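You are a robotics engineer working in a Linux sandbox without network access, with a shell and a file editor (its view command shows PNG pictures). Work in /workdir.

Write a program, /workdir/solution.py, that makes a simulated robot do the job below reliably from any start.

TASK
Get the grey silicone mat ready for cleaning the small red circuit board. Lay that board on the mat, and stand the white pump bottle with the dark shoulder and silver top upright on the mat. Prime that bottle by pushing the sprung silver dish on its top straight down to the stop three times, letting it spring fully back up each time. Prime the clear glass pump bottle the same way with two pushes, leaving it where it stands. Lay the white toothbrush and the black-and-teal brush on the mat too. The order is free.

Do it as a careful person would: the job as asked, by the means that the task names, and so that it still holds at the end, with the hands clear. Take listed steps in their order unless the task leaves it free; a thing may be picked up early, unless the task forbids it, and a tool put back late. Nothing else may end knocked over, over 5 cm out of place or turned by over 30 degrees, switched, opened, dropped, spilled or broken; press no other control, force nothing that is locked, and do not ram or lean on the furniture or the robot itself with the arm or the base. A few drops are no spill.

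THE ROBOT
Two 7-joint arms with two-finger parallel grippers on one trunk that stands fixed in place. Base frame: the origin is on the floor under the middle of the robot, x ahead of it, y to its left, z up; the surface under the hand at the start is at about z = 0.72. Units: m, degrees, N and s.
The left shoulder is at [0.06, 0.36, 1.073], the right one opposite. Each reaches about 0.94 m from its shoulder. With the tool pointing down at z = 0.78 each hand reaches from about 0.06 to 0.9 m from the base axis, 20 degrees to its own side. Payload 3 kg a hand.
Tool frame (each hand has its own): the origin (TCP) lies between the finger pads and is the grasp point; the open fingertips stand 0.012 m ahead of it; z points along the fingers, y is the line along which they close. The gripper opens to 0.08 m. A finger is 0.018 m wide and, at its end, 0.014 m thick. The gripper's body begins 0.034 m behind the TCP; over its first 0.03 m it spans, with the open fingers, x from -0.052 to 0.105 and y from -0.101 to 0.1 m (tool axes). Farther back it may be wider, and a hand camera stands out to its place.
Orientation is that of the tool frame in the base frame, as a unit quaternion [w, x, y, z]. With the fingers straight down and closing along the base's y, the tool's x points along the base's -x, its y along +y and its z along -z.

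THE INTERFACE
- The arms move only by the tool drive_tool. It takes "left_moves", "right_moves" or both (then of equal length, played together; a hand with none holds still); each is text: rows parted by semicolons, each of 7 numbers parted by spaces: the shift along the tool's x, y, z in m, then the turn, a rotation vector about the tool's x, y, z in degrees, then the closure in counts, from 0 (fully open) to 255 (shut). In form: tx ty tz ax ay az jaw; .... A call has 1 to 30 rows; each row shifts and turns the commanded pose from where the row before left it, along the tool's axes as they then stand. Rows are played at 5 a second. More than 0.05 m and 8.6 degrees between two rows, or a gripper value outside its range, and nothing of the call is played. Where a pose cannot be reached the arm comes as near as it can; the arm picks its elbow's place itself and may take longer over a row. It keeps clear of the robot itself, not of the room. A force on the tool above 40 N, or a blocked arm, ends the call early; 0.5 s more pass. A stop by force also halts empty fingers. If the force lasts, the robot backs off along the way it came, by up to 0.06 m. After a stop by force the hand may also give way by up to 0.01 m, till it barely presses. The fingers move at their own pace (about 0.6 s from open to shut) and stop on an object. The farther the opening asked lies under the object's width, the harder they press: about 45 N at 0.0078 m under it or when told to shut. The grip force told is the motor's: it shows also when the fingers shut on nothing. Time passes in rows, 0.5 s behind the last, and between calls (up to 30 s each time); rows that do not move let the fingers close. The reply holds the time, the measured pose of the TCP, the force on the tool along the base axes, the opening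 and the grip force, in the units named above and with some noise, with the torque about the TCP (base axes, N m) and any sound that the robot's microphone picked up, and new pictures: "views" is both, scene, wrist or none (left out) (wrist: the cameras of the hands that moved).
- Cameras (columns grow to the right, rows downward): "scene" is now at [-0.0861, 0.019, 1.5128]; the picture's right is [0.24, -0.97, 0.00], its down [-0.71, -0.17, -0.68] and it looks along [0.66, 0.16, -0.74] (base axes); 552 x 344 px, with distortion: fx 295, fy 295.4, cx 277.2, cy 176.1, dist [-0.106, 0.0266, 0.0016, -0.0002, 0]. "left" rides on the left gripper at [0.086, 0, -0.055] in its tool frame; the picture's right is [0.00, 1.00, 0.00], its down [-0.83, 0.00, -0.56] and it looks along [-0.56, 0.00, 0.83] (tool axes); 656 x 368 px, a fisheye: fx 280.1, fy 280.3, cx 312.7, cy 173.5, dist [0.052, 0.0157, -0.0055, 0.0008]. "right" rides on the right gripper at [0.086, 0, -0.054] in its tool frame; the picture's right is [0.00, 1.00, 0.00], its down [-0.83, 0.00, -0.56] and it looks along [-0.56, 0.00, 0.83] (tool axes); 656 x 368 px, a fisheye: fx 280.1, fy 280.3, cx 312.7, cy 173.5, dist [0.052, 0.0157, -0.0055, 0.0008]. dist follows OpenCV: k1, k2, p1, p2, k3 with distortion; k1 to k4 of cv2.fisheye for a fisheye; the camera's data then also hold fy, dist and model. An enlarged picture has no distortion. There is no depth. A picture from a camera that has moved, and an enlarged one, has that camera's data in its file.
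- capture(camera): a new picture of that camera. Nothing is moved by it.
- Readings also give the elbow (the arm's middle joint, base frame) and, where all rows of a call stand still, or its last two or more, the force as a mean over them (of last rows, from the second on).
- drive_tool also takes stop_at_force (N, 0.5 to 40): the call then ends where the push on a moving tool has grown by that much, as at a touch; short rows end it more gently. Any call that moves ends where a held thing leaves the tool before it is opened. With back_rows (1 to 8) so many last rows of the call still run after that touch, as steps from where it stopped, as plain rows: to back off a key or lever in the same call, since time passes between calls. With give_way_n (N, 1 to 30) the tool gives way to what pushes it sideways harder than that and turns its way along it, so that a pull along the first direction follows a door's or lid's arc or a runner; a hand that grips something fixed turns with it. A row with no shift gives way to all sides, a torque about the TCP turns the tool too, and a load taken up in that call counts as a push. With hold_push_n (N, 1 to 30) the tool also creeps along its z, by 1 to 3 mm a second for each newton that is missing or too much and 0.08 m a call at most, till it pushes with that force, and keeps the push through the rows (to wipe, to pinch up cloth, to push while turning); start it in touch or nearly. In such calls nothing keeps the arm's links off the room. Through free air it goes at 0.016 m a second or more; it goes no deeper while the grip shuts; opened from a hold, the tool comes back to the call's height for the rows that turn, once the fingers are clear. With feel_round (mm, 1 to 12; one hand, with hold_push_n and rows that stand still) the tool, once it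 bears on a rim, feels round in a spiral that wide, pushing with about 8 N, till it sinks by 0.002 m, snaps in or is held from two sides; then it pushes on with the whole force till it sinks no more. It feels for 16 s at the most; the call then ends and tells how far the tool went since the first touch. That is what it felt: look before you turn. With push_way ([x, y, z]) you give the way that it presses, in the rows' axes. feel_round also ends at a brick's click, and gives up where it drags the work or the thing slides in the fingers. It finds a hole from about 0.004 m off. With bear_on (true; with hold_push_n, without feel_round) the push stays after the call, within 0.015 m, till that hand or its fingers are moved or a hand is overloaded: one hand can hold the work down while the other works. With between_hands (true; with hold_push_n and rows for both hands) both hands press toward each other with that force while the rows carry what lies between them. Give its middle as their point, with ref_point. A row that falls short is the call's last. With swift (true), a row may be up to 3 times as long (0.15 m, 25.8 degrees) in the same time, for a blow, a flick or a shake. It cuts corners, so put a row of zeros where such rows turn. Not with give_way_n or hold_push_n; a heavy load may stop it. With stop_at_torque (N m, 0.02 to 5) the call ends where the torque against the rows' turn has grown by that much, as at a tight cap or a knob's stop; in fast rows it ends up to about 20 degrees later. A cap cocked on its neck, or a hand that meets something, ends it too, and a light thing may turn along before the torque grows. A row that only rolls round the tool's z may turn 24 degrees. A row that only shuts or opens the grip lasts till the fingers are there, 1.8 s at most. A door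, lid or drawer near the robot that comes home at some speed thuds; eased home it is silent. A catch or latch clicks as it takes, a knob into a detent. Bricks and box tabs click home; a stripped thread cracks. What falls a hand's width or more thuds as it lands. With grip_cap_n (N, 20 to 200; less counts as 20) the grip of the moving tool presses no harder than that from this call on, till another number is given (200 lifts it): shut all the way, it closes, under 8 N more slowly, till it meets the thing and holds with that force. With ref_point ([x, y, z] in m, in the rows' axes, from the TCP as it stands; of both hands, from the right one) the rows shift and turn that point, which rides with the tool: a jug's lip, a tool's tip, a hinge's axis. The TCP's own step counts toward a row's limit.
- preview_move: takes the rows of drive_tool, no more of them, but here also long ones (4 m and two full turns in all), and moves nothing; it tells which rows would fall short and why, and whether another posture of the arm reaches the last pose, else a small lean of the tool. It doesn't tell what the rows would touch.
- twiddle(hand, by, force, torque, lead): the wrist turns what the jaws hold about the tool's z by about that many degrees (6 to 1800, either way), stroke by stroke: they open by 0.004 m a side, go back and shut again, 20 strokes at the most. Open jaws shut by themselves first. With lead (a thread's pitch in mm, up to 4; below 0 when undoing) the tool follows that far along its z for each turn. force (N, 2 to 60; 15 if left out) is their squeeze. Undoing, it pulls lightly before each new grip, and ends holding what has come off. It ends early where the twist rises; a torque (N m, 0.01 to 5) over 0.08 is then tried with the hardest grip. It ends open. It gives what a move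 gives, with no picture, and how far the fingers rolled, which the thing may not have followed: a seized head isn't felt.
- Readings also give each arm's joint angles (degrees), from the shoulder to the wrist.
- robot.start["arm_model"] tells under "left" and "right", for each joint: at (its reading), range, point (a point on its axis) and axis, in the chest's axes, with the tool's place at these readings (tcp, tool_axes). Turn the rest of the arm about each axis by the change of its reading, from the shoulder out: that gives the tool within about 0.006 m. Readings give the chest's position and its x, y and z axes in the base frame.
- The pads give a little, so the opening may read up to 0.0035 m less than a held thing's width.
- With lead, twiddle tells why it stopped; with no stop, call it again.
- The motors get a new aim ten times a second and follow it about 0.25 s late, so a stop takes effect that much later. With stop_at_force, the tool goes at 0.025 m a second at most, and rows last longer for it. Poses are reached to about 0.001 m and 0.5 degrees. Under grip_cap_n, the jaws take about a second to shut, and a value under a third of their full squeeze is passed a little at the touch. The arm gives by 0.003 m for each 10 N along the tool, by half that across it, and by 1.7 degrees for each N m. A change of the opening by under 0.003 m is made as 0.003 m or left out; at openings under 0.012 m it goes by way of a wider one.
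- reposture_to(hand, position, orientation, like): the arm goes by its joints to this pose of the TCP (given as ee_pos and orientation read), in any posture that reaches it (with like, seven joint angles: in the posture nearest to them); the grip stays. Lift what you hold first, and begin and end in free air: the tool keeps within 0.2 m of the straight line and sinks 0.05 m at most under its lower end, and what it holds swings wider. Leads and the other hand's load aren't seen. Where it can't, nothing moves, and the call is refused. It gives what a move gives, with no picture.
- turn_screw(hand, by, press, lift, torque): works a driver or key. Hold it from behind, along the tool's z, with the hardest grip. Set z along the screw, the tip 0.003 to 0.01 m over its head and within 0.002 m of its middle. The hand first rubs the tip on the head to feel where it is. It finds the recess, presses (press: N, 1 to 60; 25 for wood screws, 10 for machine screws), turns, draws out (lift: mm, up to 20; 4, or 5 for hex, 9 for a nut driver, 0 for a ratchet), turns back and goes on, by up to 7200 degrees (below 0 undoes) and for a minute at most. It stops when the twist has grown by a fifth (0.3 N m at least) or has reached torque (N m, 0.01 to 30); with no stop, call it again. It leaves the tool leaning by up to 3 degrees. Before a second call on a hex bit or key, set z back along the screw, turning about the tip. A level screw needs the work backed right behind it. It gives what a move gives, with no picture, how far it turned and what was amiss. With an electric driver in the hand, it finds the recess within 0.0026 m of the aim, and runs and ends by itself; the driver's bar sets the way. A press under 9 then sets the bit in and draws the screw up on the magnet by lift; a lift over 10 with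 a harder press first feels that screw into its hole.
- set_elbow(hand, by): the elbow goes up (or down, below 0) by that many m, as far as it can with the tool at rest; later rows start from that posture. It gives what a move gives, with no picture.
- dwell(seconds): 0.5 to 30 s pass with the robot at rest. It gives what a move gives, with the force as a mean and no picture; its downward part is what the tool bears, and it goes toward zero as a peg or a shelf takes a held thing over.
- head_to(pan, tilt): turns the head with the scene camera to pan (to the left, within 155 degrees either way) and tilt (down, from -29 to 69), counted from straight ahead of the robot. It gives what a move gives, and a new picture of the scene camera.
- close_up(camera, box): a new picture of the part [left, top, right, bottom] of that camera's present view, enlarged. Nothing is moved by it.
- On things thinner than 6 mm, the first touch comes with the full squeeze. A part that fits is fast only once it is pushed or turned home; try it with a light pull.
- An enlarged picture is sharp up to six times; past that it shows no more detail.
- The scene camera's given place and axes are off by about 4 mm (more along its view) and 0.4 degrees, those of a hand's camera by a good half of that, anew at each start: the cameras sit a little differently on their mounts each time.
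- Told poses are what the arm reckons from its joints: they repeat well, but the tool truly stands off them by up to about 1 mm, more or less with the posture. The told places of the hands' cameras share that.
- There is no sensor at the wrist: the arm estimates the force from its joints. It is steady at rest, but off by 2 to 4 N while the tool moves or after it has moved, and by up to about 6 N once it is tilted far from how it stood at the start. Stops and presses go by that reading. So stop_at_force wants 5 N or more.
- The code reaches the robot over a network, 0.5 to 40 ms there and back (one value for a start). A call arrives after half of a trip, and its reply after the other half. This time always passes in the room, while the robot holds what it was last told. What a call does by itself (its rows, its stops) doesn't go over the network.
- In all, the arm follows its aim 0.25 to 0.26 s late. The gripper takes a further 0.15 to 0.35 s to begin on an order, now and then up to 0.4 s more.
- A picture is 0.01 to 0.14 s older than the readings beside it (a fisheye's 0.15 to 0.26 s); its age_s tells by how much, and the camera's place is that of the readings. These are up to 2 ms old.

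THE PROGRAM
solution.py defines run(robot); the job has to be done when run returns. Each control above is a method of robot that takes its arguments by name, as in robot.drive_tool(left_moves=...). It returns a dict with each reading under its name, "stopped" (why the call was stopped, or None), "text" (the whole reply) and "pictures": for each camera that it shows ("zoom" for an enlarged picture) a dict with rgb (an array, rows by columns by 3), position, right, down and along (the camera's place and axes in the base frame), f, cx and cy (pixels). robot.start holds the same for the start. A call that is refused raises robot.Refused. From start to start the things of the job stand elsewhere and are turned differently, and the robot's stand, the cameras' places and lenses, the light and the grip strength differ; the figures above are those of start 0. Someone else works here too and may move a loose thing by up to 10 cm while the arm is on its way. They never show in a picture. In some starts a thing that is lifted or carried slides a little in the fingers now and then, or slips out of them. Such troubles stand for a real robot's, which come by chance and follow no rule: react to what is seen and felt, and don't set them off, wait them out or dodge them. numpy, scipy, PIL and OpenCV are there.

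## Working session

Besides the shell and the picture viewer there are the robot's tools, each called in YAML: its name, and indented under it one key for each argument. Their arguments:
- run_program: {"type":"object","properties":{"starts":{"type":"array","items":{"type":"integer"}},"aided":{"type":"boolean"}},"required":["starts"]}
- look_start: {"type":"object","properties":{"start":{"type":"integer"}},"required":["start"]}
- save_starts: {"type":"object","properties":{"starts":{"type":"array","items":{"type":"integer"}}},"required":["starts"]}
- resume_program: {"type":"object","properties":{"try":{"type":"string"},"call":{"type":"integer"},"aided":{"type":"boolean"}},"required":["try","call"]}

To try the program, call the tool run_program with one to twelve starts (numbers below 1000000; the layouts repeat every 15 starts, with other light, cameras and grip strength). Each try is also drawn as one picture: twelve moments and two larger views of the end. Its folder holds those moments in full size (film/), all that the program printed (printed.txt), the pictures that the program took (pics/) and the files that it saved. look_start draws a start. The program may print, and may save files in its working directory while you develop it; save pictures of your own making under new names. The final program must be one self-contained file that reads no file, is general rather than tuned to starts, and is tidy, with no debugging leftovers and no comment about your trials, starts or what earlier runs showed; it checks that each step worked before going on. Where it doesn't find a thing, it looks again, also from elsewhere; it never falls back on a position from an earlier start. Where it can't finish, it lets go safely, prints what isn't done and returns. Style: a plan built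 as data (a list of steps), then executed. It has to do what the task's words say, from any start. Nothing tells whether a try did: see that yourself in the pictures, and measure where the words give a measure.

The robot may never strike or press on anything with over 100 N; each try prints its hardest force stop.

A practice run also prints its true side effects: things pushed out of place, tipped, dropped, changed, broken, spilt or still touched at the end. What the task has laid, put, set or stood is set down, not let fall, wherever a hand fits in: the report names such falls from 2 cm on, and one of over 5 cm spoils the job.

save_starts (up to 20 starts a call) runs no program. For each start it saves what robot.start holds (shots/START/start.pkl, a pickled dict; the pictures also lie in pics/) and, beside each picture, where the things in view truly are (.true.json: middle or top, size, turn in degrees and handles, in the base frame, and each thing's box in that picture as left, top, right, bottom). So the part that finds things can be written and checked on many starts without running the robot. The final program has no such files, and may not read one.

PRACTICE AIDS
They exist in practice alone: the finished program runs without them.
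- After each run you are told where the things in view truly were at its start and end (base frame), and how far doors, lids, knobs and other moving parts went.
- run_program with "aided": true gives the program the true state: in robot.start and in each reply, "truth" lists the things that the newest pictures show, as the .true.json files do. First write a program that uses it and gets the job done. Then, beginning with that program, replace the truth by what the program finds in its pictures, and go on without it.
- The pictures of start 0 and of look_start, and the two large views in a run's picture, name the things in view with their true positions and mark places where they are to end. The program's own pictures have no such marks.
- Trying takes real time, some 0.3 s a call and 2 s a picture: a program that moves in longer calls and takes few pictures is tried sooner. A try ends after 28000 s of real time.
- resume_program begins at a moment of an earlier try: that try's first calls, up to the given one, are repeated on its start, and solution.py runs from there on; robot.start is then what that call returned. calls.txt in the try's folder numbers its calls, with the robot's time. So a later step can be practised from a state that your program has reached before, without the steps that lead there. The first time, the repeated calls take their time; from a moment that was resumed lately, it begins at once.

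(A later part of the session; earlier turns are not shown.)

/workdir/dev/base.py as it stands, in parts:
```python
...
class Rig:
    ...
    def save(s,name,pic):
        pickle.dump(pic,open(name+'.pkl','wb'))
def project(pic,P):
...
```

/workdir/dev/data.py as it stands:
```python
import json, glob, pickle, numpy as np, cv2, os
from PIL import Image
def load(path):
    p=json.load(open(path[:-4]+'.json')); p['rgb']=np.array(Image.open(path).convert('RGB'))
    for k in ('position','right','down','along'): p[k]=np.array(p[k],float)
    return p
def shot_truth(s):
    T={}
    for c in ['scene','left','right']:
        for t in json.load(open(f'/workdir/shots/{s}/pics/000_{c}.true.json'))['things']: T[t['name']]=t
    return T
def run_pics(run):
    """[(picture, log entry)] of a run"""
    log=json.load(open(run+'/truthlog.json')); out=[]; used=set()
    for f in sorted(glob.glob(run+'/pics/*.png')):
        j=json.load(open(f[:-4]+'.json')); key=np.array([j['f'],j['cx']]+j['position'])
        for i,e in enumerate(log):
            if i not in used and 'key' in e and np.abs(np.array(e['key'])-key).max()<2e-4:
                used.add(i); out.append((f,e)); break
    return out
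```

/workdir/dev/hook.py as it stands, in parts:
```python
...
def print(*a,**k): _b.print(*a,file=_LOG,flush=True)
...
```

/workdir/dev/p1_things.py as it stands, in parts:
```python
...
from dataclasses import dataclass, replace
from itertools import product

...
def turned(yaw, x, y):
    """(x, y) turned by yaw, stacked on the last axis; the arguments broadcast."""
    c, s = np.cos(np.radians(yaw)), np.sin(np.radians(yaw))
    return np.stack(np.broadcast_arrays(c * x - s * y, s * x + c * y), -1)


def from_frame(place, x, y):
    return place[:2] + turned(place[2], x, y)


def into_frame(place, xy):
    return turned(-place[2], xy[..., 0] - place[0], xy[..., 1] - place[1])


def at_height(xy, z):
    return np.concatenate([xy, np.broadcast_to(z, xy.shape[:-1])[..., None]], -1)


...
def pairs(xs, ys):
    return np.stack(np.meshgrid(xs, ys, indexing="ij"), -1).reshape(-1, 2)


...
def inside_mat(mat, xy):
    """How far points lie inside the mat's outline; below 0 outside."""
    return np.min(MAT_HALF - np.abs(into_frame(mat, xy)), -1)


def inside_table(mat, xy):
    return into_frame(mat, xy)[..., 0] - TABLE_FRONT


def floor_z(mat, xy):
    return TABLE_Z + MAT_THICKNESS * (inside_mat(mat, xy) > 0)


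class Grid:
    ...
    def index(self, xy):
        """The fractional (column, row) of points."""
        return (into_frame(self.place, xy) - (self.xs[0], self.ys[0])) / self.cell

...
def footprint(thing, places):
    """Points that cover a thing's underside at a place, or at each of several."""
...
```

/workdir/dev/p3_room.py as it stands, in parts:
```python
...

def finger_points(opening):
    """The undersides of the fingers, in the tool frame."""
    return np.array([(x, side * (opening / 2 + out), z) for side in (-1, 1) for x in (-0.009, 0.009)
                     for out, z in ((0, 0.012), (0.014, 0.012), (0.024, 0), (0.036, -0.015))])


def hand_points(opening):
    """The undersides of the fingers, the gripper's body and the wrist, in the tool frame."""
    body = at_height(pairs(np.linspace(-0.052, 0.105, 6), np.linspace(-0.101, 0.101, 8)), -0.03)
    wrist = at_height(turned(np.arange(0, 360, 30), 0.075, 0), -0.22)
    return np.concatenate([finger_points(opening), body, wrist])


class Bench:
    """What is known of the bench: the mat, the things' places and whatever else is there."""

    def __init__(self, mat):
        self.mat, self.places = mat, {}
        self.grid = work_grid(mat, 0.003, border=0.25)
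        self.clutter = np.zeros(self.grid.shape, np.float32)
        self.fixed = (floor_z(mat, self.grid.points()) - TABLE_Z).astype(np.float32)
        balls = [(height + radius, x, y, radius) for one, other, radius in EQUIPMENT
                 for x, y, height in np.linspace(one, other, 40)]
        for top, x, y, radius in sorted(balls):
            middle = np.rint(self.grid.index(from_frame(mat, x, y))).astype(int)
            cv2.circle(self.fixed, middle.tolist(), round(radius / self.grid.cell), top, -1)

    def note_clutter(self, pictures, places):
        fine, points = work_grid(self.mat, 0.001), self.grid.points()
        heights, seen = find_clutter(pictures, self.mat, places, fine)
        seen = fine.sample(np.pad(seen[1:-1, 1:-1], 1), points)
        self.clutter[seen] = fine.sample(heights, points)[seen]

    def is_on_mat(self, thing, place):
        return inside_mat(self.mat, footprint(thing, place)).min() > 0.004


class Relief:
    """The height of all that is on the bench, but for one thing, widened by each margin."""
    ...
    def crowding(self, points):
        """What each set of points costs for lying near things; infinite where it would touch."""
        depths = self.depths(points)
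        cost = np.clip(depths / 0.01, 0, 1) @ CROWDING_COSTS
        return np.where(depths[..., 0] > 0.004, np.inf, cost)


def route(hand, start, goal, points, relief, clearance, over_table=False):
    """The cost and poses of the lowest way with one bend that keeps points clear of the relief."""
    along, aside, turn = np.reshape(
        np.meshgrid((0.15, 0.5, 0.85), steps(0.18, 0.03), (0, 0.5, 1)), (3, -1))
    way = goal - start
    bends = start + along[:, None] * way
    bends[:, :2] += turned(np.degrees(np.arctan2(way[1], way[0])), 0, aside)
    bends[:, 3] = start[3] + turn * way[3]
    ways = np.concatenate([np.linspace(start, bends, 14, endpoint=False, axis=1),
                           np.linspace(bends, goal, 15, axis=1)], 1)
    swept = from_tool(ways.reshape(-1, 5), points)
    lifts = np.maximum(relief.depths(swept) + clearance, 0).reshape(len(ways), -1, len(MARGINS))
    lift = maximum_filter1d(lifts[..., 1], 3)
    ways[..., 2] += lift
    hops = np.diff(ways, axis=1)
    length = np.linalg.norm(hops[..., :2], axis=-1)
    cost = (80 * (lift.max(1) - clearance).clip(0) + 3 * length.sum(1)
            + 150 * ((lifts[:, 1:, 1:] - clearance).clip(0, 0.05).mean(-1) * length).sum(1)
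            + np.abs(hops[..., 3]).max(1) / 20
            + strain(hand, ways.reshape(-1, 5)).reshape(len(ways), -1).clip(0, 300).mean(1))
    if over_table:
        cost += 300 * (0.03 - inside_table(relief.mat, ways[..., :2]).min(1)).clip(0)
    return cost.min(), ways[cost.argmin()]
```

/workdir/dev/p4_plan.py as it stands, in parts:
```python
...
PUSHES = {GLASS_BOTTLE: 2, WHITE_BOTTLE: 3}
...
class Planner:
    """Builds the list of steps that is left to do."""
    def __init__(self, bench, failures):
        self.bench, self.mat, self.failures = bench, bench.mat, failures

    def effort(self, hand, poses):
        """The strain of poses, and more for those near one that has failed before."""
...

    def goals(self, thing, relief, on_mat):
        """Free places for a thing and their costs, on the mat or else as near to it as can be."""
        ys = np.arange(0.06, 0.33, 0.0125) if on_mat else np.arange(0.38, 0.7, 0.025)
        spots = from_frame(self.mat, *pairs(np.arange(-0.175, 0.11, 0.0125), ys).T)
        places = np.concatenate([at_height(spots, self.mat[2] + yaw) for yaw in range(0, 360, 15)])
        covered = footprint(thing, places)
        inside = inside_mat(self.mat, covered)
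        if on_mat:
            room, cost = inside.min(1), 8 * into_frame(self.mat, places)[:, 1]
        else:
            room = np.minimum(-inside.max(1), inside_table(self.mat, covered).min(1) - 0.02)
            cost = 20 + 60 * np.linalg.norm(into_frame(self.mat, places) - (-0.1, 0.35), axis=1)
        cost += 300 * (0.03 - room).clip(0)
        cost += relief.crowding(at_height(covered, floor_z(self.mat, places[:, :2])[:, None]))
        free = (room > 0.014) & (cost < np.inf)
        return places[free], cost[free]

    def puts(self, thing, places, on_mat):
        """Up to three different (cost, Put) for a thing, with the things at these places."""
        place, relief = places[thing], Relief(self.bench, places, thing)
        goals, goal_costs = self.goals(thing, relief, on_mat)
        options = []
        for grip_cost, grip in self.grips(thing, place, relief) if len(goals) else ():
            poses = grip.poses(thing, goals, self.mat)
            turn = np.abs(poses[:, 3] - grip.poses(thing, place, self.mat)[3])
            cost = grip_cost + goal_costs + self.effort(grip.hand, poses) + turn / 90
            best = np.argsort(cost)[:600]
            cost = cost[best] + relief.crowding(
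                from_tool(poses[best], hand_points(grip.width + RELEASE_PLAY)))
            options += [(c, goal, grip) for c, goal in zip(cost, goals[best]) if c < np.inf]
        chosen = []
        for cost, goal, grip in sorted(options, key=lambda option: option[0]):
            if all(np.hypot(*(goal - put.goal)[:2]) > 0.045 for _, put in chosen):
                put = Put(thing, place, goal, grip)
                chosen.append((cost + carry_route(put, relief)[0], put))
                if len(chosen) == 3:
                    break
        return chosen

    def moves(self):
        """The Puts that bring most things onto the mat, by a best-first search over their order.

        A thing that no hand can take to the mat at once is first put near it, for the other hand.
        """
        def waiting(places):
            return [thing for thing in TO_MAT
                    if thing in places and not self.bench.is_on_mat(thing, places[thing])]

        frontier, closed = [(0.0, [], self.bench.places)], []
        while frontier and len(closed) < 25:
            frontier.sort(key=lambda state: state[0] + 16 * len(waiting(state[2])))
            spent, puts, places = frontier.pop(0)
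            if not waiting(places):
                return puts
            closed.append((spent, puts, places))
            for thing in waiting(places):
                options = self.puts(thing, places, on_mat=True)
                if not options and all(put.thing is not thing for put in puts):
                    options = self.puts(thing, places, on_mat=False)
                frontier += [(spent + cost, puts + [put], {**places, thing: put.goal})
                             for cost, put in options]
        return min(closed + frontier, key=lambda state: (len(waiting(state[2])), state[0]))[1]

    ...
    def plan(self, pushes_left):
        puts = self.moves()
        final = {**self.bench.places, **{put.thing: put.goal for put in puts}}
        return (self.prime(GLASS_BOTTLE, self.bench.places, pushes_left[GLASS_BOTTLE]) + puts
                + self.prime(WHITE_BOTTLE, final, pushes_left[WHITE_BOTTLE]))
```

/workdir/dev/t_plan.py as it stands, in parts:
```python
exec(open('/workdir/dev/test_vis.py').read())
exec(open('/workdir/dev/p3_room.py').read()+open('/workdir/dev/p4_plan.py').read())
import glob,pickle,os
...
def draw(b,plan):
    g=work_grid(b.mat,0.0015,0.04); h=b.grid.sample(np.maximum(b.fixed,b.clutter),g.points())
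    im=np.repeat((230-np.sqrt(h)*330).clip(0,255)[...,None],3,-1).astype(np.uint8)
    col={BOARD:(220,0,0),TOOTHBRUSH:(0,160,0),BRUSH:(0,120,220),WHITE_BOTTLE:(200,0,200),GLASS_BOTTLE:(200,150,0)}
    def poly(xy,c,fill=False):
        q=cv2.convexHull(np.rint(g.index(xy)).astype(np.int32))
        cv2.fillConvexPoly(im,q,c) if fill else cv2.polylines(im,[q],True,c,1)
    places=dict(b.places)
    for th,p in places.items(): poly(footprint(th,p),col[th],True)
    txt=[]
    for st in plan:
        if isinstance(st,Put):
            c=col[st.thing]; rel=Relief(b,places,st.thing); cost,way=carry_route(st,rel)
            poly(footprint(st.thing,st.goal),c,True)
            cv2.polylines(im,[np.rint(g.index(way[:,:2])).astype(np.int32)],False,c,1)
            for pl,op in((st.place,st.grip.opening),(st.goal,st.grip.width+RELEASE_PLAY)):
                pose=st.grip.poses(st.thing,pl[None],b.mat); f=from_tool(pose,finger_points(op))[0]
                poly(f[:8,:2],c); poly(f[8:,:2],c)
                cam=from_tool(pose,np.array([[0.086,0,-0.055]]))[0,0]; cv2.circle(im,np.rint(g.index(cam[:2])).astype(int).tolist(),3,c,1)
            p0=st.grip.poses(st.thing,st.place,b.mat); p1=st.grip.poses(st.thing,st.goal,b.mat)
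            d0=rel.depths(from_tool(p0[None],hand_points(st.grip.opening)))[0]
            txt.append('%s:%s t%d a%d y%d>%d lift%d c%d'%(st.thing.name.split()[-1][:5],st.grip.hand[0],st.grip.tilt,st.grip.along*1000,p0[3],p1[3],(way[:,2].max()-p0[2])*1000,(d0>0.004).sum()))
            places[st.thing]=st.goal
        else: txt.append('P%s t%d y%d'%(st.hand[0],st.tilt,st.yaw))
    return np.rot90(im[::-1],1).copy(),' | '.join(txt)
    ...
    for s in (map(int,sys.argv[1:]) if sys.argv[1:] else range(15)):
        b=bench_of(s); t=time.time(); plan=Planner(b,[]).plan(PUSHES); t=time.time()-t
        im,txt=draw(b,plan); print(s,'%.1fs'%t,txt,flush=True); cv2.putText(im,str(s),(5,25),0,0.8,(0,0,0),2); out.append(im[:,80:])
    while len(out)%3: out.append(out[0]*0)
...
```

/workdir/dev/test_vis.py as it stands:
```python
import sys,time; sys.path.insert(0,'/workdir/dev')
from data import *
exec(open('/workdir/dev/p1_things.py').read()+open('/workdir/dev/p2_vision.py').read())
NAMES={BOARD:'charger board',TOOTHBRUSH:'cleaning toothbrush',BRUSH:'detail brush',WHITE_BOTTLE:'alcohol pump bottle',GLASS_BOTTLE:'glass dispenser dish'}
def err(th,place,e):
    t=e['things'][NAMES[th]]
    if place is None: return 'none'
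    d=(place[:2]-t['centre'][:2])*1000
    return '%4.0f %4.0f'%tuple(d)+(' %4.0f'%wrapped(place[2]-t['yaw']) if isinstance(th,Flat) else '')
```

run_program:
  starts: [6]
  aided: true

```text
start 6: the program ran to its end; ended at 16 s after 12 calls; force stops 0; side effects: none; picture: runs/006_start6/film.png
truly, at the start (base frame, m): charger board middle [0.581, 0.22, 0.728], turned 95.0 degrees; silicone work mat middle [0.751, -0.326, 0.722], turned -90.0 degrees; alcohol pump bottle middle [0.821, 0.272, 0.766], turned 0.0 degrees; pump bottle dish middle [0.821, 0.272, 0.835], slid to -0.0 (shut 0.0, open 0.006); glass dispenser dish middle [0.885, -0.085, 0.841], slid to -0.0 (shut 0.0, open 0.006); cleaning toothbrush middle [0.781, 0.397, 0.727], turned -10.0 degrees; detail brush middle [0.732, 0.192, 0.727], turned 99.0 degrees; video microscope middle [0.621, -0.434, 1.011], slid to -0.0 (shut -0.02, open 0.02); video cable middle [0.711, -0.432, 1.161]; zoom ring middle [0.613, -0.429, 0.943], turned to 0.0 degrees (shut 0.0, open 120.0); camera power lead middle [0.659, -0.477, 1.089]; pump bottle pump cap middle [0.821, 0.272, 0.811], turned 0.0 degrees; focus knob middle [0.738, -0.411, 0.993], turned to -0.3 degrees (shut -180.0, open 180.0); ring light lead middle [0.691, -0.394, 0.902]; microscope head arm middle [0.773, -0.386, 0.951], turned to -0.0 degrees (shut -35.0, open 35.0); ring light knob middle [0.583, -0.459, 0.867], turned to 180.0 degrees (shut 0.0, open 270.0)
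truly, at the end (base frame, m): charger board middle [0.581, 0.22, 0.728], turned 95.0 degrees; silicone work mat middle [0.751, -0.326, 0.722], turned -90.0 degrees; alcohol pump bottle middle [0.821, 0.272, 0.766], turned 0.0 degrees; pump bottle dish middle [0.821, 0.272, 0.835], slid to -0.0 (shut 0.0, open 0.006); glass dispenser dish middle [0.885, -0.085, 0.841], slid to -0.0 (shut 0.0, open 0.006); cleaning toothbrush middle [0.781, 0.397, 0.727], turned -10.0 degrees; detail brush middle [0.732, 0.192, 0.727], turned 99.0 degrees; video cable middle [0.711, -0.432, 1.161]; camera power lead middle [0.659, -0.477, 1.089]; video microscope middle [0.621, -0.434, 1.011], slid to -0.0 (shut -0.02, open 0.02)
truly, parts that move: pump bottle dish slides from 0 (shut) to 6 (open) mm: -0 at the start, -0 to -0 on the way, -0 at the end; glass dispenser dish slides from 0 (shut) to 6 (open) mm: -0 at the start, -0 to -0 on the way, -0 at the end; video microscope slides from -20 (shut) to 20 (open) mm: -0 at the start, -0 to -0 on the way, -0 at the end; zoom ring turns from 0 (shut) to 120 (open) degrees: 0 at the start, 0 to 0 on the way, 0 at the end; focus knob turns from -180 (shut) to 180 (open) degrees: -0.3 at the start, -0.3 to -0.3 on the way, -0.3 at the end; microscope head arm turns from -35 (shut) to 35 (open) degrees: -0 at the start, -0 to -0 on the way, -0 at the end; ring light knob turns from 0 (shut) to 270 (open) degrees: 180 at the start, 180 to 180 on the way, 180 at the end
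```

```bash
cd /workdir && cat > /tmp/h.py <<'EOF'
import sys; sys.path.insert(0,'/workdir/dev')
from base import *
from PIL import Image
out=[]
for t in 'abcde':
    z,p,R=pickle.load(open(f'runs/006_start6/{t}.pkl','rb')); im=cv2.resize(z['rgb'],None,fx=1.5,fy=1.5)
    def line(a,b,c):
        q=project(z,p+np.array([a,b])@R.T)*1.5; cv2.line(im,tuple(q[0].astype(int).tolist()),tuple(q[1].astype(int).tolist()),c,1)
    for zz in(-0.034,-0.064):
        C=[(-0.052,-0.101,zz),(0.105,-0.101,zz),(0.105,0.101,zz),(-0.052,0.101,zz)]
        for i in range(4): line(C[i],C[(i+1)%4],(255,0,0))
    line((-0.12,0,0),(0.12,0,0),(0,255,0)); line((0,-0.12,0),(0,0.12,0),(0,255,0))
    out.append(im[:,120:720])
out.append(out[0]*0)
Image.fromarray(np.concatenate([np.concatenate(out[i:i+3],1) for i in (0,3)],0)).save('/tmp/m.png')
EOF
python3 /tmp/h.py
```

```text
(no output)
```

View /tmp/m.png

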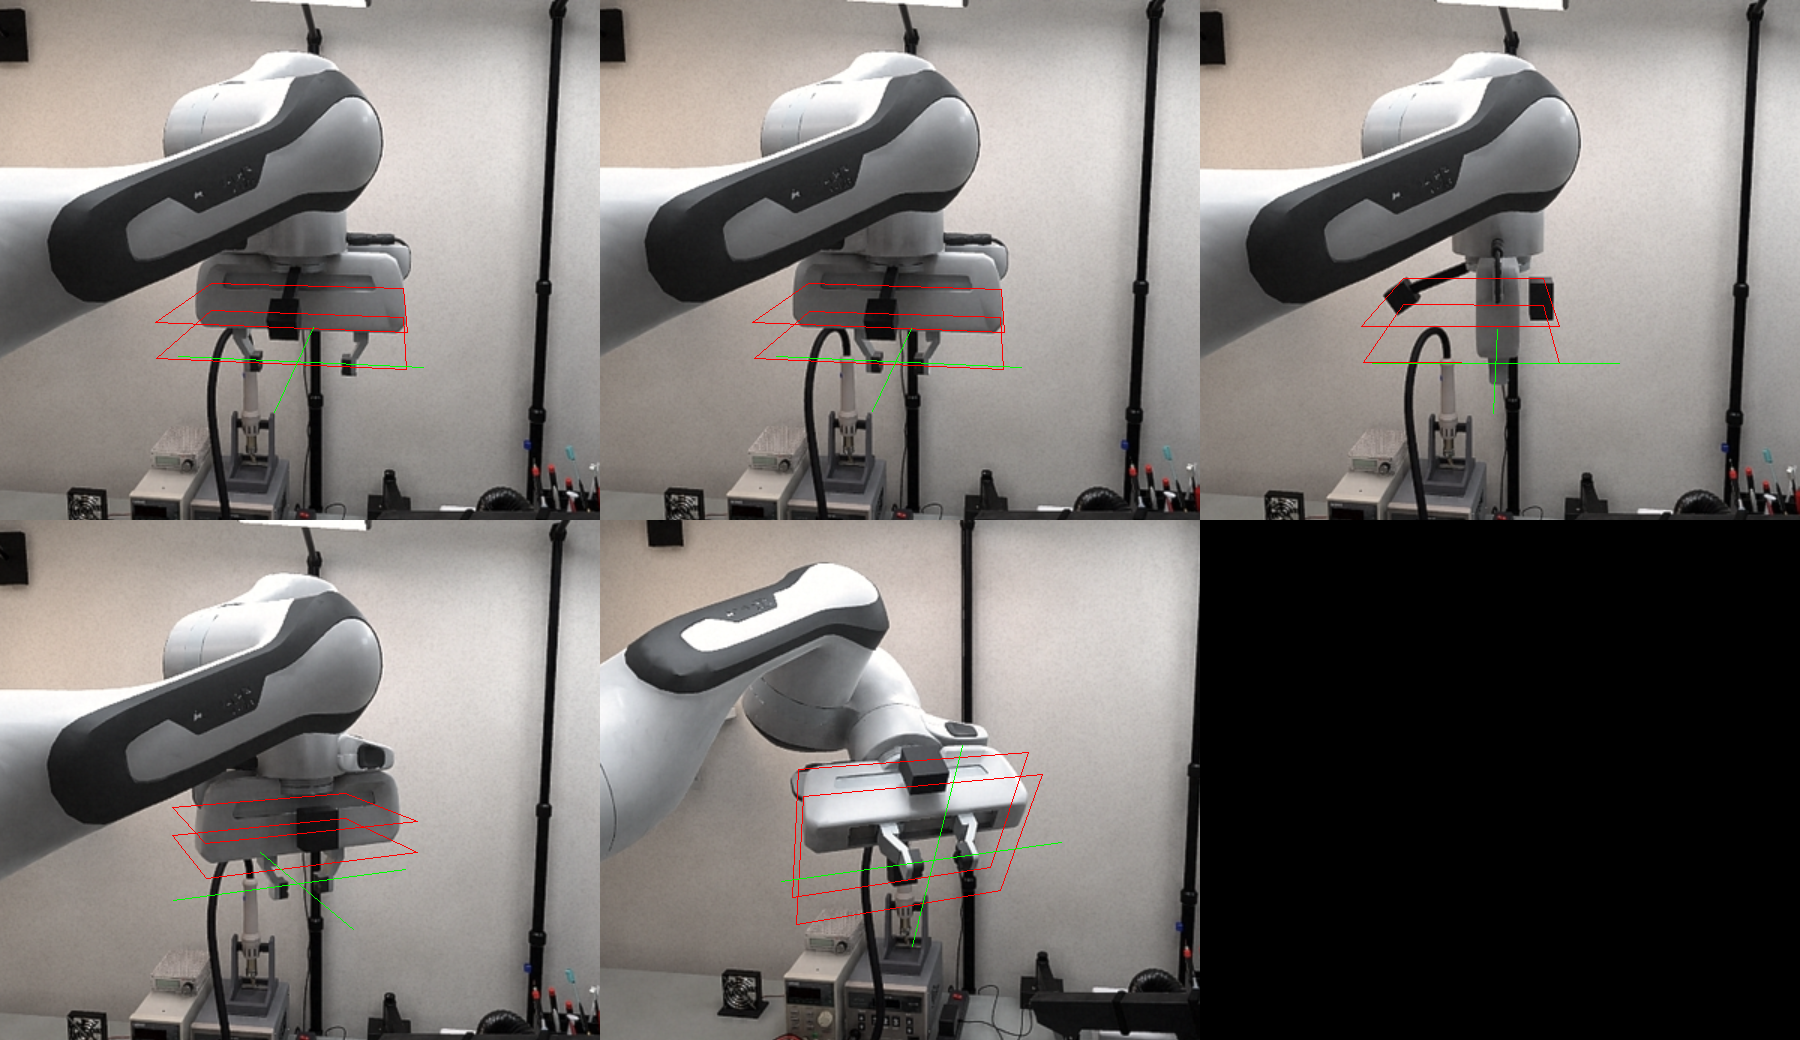

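```bash
cd /workdir && python3 - <<'EOF'
p=open('dev/p3_room.py').read()
a=p.index('def finger_points'); b=p.index('class Bench')
p=p[:a]+'''def hand_points(opening):
    """The undersides of the fingers, the gripper and the wrist, in the tool frame."""
    fingers = [(x, side * (opening / 2 + out), z) for side in (-1, 1) for x in (-0.009, 0.009)
               for out, z in ((0, 0.012), (0.014, 0.012), (0.024, 0), (0.036, -0.015))]
    body = pairs((-0.03, 0, 0.03), np.linspace(-0.103, 0.103, 9))
    camera_mount = pairs((-0.054, 0.055, 0.08, 0.107), (-0.02, 0.02))
    flange = pairs((-0.08, -0.04), (-0.08, -0.04))
    wrist = turned(np.arange(0, 360, 24), 0.11, 0)
    return np.concatenate([fingers, at_height(body, -0.031), at_height(camera_mount, -0.036),
                           at_height(flange, -0.105), at_height(wrist, -0.17)])


'''+p[b:]
open('dev/p3_room.py','w').write(p)
p=open('dev/p4_plan.py').read()
a=p.index('    def goals('); b=p.index('    def puts(')
p=p[:a]+'''    def goals(self, thing, on_mat):
        """The places that suit a thing, on the mat or else near it, and their costs."""
        ys = np.arange(0.1, 0.33, 0.01) if on_mat else np.arange(0.38, 0.7, 0.025)
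        spots = from_frame(self.mat, *pairs(np.arange(-0.18, 0.11, 0.01), ys).T)
        places = np.concatenate([at_height(spots, self.mat[2] + yaw) for yaw in range(0, 360, 15)])
        covered = footprint(thing, places)
        inside = inside_mat(self.mat, covered)
        if on_mat:
            room, cost = inside.min(1), 10 * into_frame(self.mat, places)[:, 1]
        else:
            room = np.minimum(-inside.max(1), inside_table(self.mat, covered).min(1) - 0.02)
            cost = 20 + 60 * np.linalg.norm(into_frame(self.mat, places) - (-0.1, 0.35), axis=1)
        cost += 300 * (0.025 - room).clip(0)
        free = (room > 0.014) & (Relief(self.bench, {}).standing(thing, places) < np.inf)
        return places[free], cost[free]

'''+p[b:]
p=p.replace('''        goals, goal_costs = self.goals(thing, relief, on_mat)
''','''        goals, goal_costs = self.goals(thing, on_mat)
        goal_costs = goal_costs + relief.standing(thing, goals) / 2
''')
p=p.replace('''        self.bench, self.mat, self.failures = bench, bench.mat, failures
''','''        self.bench, self.mat, self.failures = bench, bench.mat, failures
        self.goals = cache(self.goals)
''')
p=p.replace("            best = np.argsort(cost)[:600]\n","            best = np.argsort(cost)[:800]\n")
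p=p.replace("                return puts\n","                self.info=(spent,len(closed))\n                return puts\n")
open('dev/p4_plan.py','w').write(p)
p=open('dev/p3_room.py').read()
p=p.replace('''

def route(''','''
    def standing(self, thing, places):
        """The crowding of a thing at each of several places."""
        return self.crowding(at_height(footprint(thing, places),
                                       floor_z(self.mat, places[:, None, :2])))


def route(''')
open('dev/p3_room.py','w').write(p)
p=open('dev/p1_things.py').read()
p=p.replace("from itertools","from functools import cache\nfrom itertools")
open('dev/p1_things.py','w').write(p)
p=open('dev/t_plan.py').read()
p=p.replace("finger_points(op))[0]","hand_points(op)[:16])[0]").replace("plan=Planner(b,[]).plan(PUSHES)","pl=Planner(b,[]); pl.info=(999,99); plan=pl.plan(PUSHES)").replace("'%.1fs'%t,","'%.1fs'%t,'%d/%d'%pl.info,")
open('dev/t_plan.py','w').write(p)
EOF
python3 --version; python3 dev/t_plan.py
```

```text
Python 3.13.15
0 7.0s 49/11 Pr t20 y-16 | bottl:l t0 a0 y-29>-30 lift34 c0 | board:l t0 a21 y-95>-90 lift18 c1 | brush:l t0 a-4 y-52>0 lift43 c1 | tooth:l t0 a-12 y-103>-90 lift122 c0 | Pl t0 y-48
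1 4.6s 35/5 Pr t0 y-40 | board:r t0 a0 y-8>0 lift18 c0 | bottl:l t0 a0 y-30>-30 lift32 c0 | brush:l t0 a-4 y-33>-15 lift43 c2 | tooth:r t0 a-12 y85>90 lift91 c0 | Pr t0 y24
2 6.2s 42/5 Pr t0 y-40 | bottl:l t0 a0 y-30>-30 lift34 c0 | brush:r t0 a-4 y36>0 lift34 c0 | tooth:r t0 a4 y107>45 lift43 c0 | board:l t0 a12 y-13>-90 lift18 c0 | Pl t0 y-56
3 5.9s 34/5 Pr t0 y-40 | board:l t0 a0 y-33>-44 lift18 c0 | bottl:r t0 a0 y30>30 lift18 c0 | tooth:r t0 a-26 y73>0 lift43 c0 | brush:l t0 a-18 y-22>-90 lift34 c2 | Pr t0 y8
4 4.6s 42/5 Pr t0 y-40 | board:r t0 a0 y6>0 lift18 c1 | bottl:l t0 a0 y-30>-29 lift18 c1 | brush:l t0 a-4 y19>-15 lift43 c0 | tooth:r t0 a-12 y80>90 lift91 c0 | Pl t0 y-48
5 7.2s 44/11 Pr t0 y-40 | tooth:r t0 a-12 y75>14 lift18 c0 | brush:l t0 a-4 y-29>-30 lift34 c2 | bottl:r t10 a0 y29>-14 lift34 c0 | board:r t0 a0 y5>44 lift18 c0 | Pr t0 y0
6 10.4s 999/99 Pr t30 y-8 | board:l t0 a0 y-85>-75 lift18 c0 | brush:l t0 a-18 y-81>-60 lift18 c1 | bottl:l t10 a0 y-14>-14 lift18 c0 | tooth:l t14 a-42 y-10>-90 lift56 c3 | Pr t0 y24
7 5.6s 36/6 Pr t0 y-40 | board:r t0 a0 y47>29 lift18 c0 | bottl:l t0 a0 y-30>-30 lift18 c1 | tooth:l t0 a22 y4>0 lift43 c1 | brush:r t0 a-18 y121>-15 lift32 c0 | Pr t0 y16
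8 4.3s 42/5 Pr t0 y-40 | bottl:l t0 a0 y-29>-30 lift34 c0 | brush:l t0 a-4 y-15>0 lift43 c0 | board:r t0 a0 y80>-30 lift43 c1 | tooth:r t0 a-42 y1>90 lift18 c2 | Pr t0 y16
9 13.4s 48/18 Pr t0 y-40 | bottl:l t0 a0 y-45>-45 lift18 c0 | board:r t0 a0 y87>0 lift43 c1 | brush:l t0 a-4 y-80>-180 lift43 c0 | tooth:r t0 a-42 y115>14 lift43 c1 | Pl t0 y-72
10 10.6s 999/99 Pr t0 y-40 | board:r t0 a0 y50>29 lift18 c0 | tooth:l t0 a-12 y-18>-14 lift18 c0 | bottl:l t10 a0 y0>-45 lift32 c0 | brush:l t14 a-34 y-45>-90 lift57 c3 | Pr t0 y8
11 8.4s 999/99 Pr t0 y-40 | board:l t0 a0 y-10>-15 lift18 c0 | tooth:l t0 a-12 y-88>-90 lift20 c0 | bottl:l t0 a0 y-14>-15 lift18 c1 | Pr t0 y24
12 6.6s 41/6 Pr t0 y-40 | board:l t0 a0 y-101>-90 lift18 c0 | bottl:l t0 a0 y-45>-44 lift18 c0 | tooth:l t0 a22 y-101>0 lift18 c2 | brush:l t0 a-34 y-110>-90 lift34 c0 | Pl t0 y-56
13 4.2s 33/4 Pr t0 y-40 | tooth:l t0 a-12 y-76>-59 lift18 c0 | brush:l t0 a-4 y7>-30 lift18 c0 | bottl:l t10 a0 y0>-45 lift32 c1 | board:r t0 a0 y-44>74 lift32 c1 | Pr t0 y8
14 6.6s 46/7 Pr t0 y-40 | bottl:l t0 a0 y-30>-30 lift34 c0 | board:r t0 a0 y54>-30 lift43 c2 | brush:r t0 a-34 y10>0 lift18 c1 | tooth:r t0 a4 y78>90 lift122 c0 | Pr t0 y16
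```

View /tmp/plan.png

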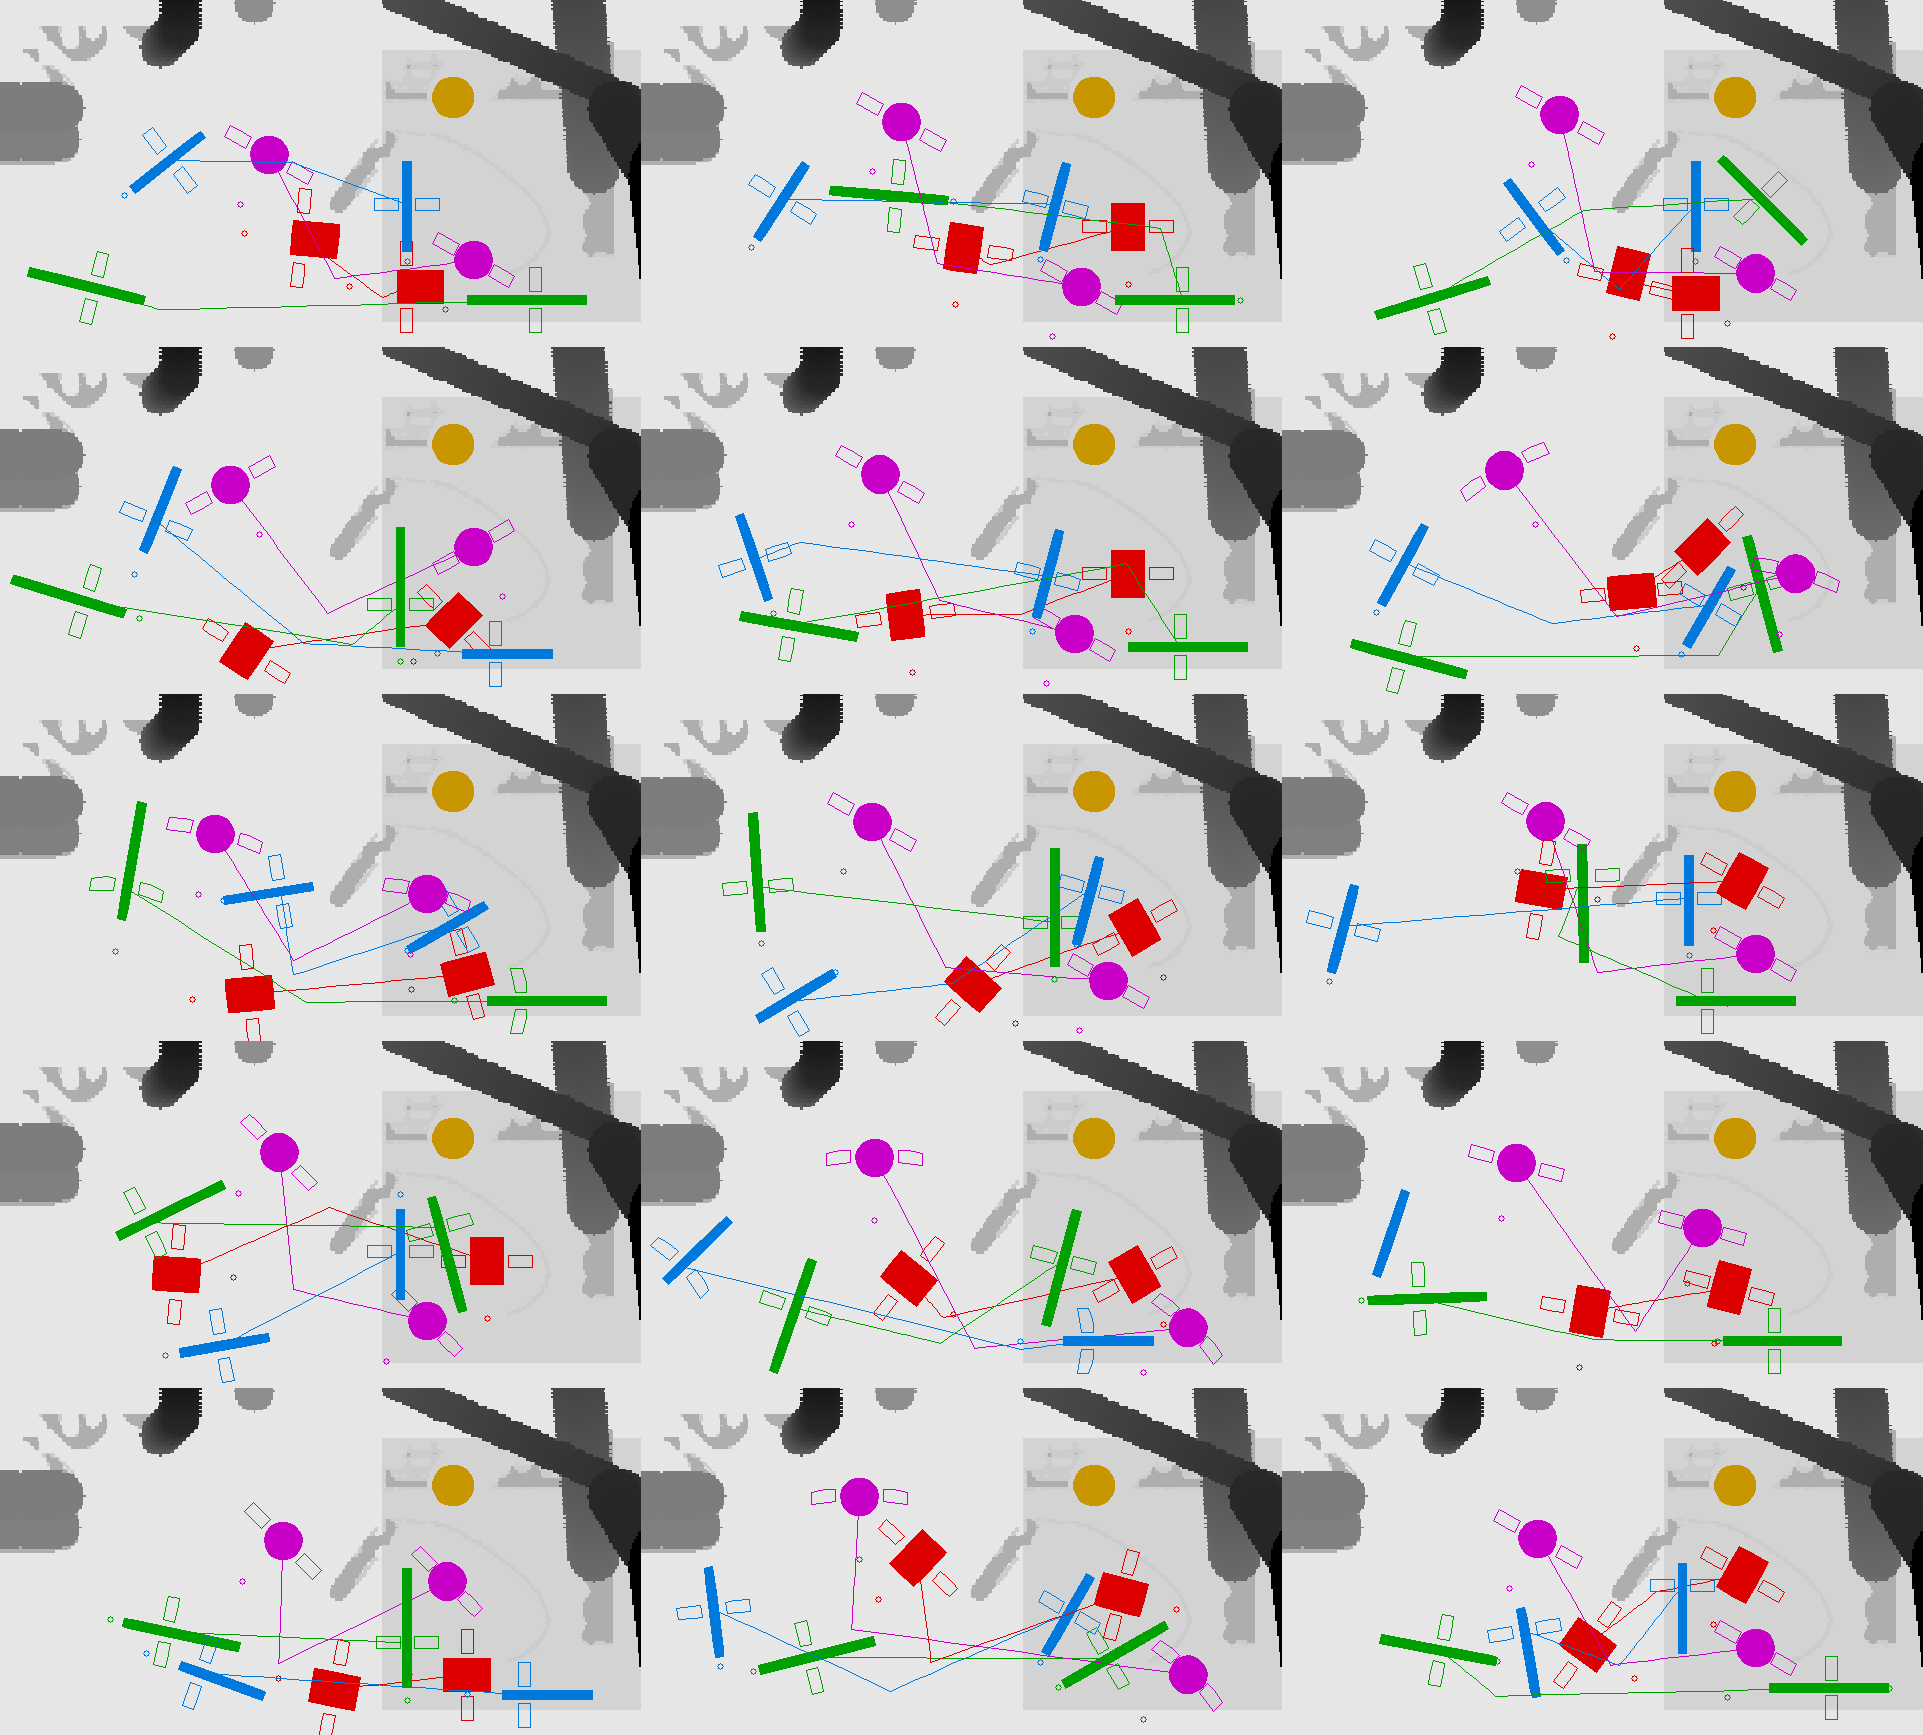

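```bash
cd /workdir && cat > /tmp/w.py <<'EOF'
exec(open('/workdir/dev/test_vis.py').read())
import glob
C=[]
for run in sorted(glob.glob('/workdir/runs/005_start*')):
    for f,e in run_pics(run):
        if e['cam']=='scene' or 'silicone work mat' not in e['things']: continue
        p=load(f); M=np.array(e['things']['silicone work mat']['centre']); M[2]=0.72
        pts=M+np.array([[0.04,0.8,0],[0.04,0.98,0],[0.15,0.8,0.09],[0.04,0.8,0.09]])
        uv,sh=project(p,pts)
        if sh.all(): C.append((np.ptp(uv,axis=0).max(),f,(p['position']-M).round(2),M))
C.sort(key=lambda c:-c[0])
for c in C[:22]: print(round(c[0]),c[1][14:],c[2])
EOF
python3 /tmp/w.py
```

```text
227 005_start1/pics/015_left.png [-0.1   0.76  0.21]
209 005_start5/pics/022_left.png [-0.12  0.78  0.22]
185 005_start6/pics/014_left.png [-0.05  0.74  0.21]
181 005_start2/pics/010_zoom.png [-0.15  0.5   0.49]
181 005_start6/pics/010_zoom.png [-0.15  0.5   0.49]
181 005_start13/pics/010_zoom.png [-0.15  0.5   0.5 ]
181 005_start1/pics/009_zoom.png [-0.15  0.5   0.49]
181 005_start8/pics/010_zoom.png [-0.15  0.5   0.49]
180 005_start5/pics/010_zoom.png [-0.15  0.5   0.49]
180 005_start4/pics/010_zoom.png [-0.15  0.5   0.49]
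179 005_start12/pics/010_zoom.png [-0.15  0.5   0.49]
173 005_start13/pics/016_left.png [-0.14  0.8   0.22]
172 005_start4/pics/016_left.png [-0.12  0.72  0.21]
166 005_start8/pics/016_left.png [-0.15  0.85  0.22]
153 005_start4/pics/006_zoom.png [-0.78  0.47  0.8 ]
152 005_start8/pics/006_zoom.png [-0.73  0.43  0.79]
152 005_start1/pics/005_zoom.png [-0.73  0.43  0.79]
151 005_start6/pics/006_zoom.png [-0.83  0.34  0.8 ]
151 005_start13/pics/006_zoom.png [-0.73  0.43  0.79]
146 005_start2/pics/006_zoom.png [-0.69  0.47  0.79]
145 005_start5/pics/006_zoom.png [-0.69  0.47  0.79]
136 005_start6/pics/018_left.png [-0.03  0.61  0.26]
```

```bash
cd /workdir && cat > /tmp/w2.py <<'EOF'
exec(open('/workdir/dev/test_vis.py').read())
out=[]
boxes=eval(sys.argv[1])
for f in ['005_start1/pics/015_left.png','005_start6/pics/014_left.png','005_start2/pics/010_zoom.png','005_start4/pics/006_zoom.png','005_start8/pics/016_left.png','005_start6/pics/018_left.png']:
    run=f.split('/')[0]; e=run_pics('/workdir/runs/'+run)[-1][1]; M=np.array(e['things']['silicone work mat']['centre']); M[2]=0.72
    p=load('/workdir/runs/'+f)
    c=project(p,(M+[0.09,0.88,0.04])[None])[0][0]; k=2.2; off=c*k-[280,240]
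    im=cv2.warpAffine(p['rgb'],np.float32([[k,0,-off[0]],[0,k,-off[1]]]),(560,480),flags=cv2.INTER_CUBIC)
    for (x0,x1,y0,y1,h),col in zip(boxes,[(255,0,0),(0,0,255),(0,200,0)]):
        Cn=[(x0,y0),(x1,y0),(x1,y1),(x0,y1)]
        segs=[((*Cn[i],z),(*Cn[(i+1)%4],z)) for i in range(4) for z in ((0,h) if col[0] else (h,))]+([((*q,0),(*q,h)) for q in Cn] if col[0] else [])
        for a,b in segs:
            q=project(p,M+np.linspace(a,b,12))[0]*k-off; cv2.polylines(im,[np.rint(q).astype(np.int32)],False,col,1)
    out.append(im)
Image.fromarray(np.concatenate([np.concatenate(out[i:i+3],1) for i in (0,3)],0)).save('/tmp/m.png')
EOF
python3 /tmp/w2.py "[(0.04,0.15,0.8,0.93,0.06),(0.04,0.15,0.8,0.93,0.09)]"
```

```text
(no output)
```

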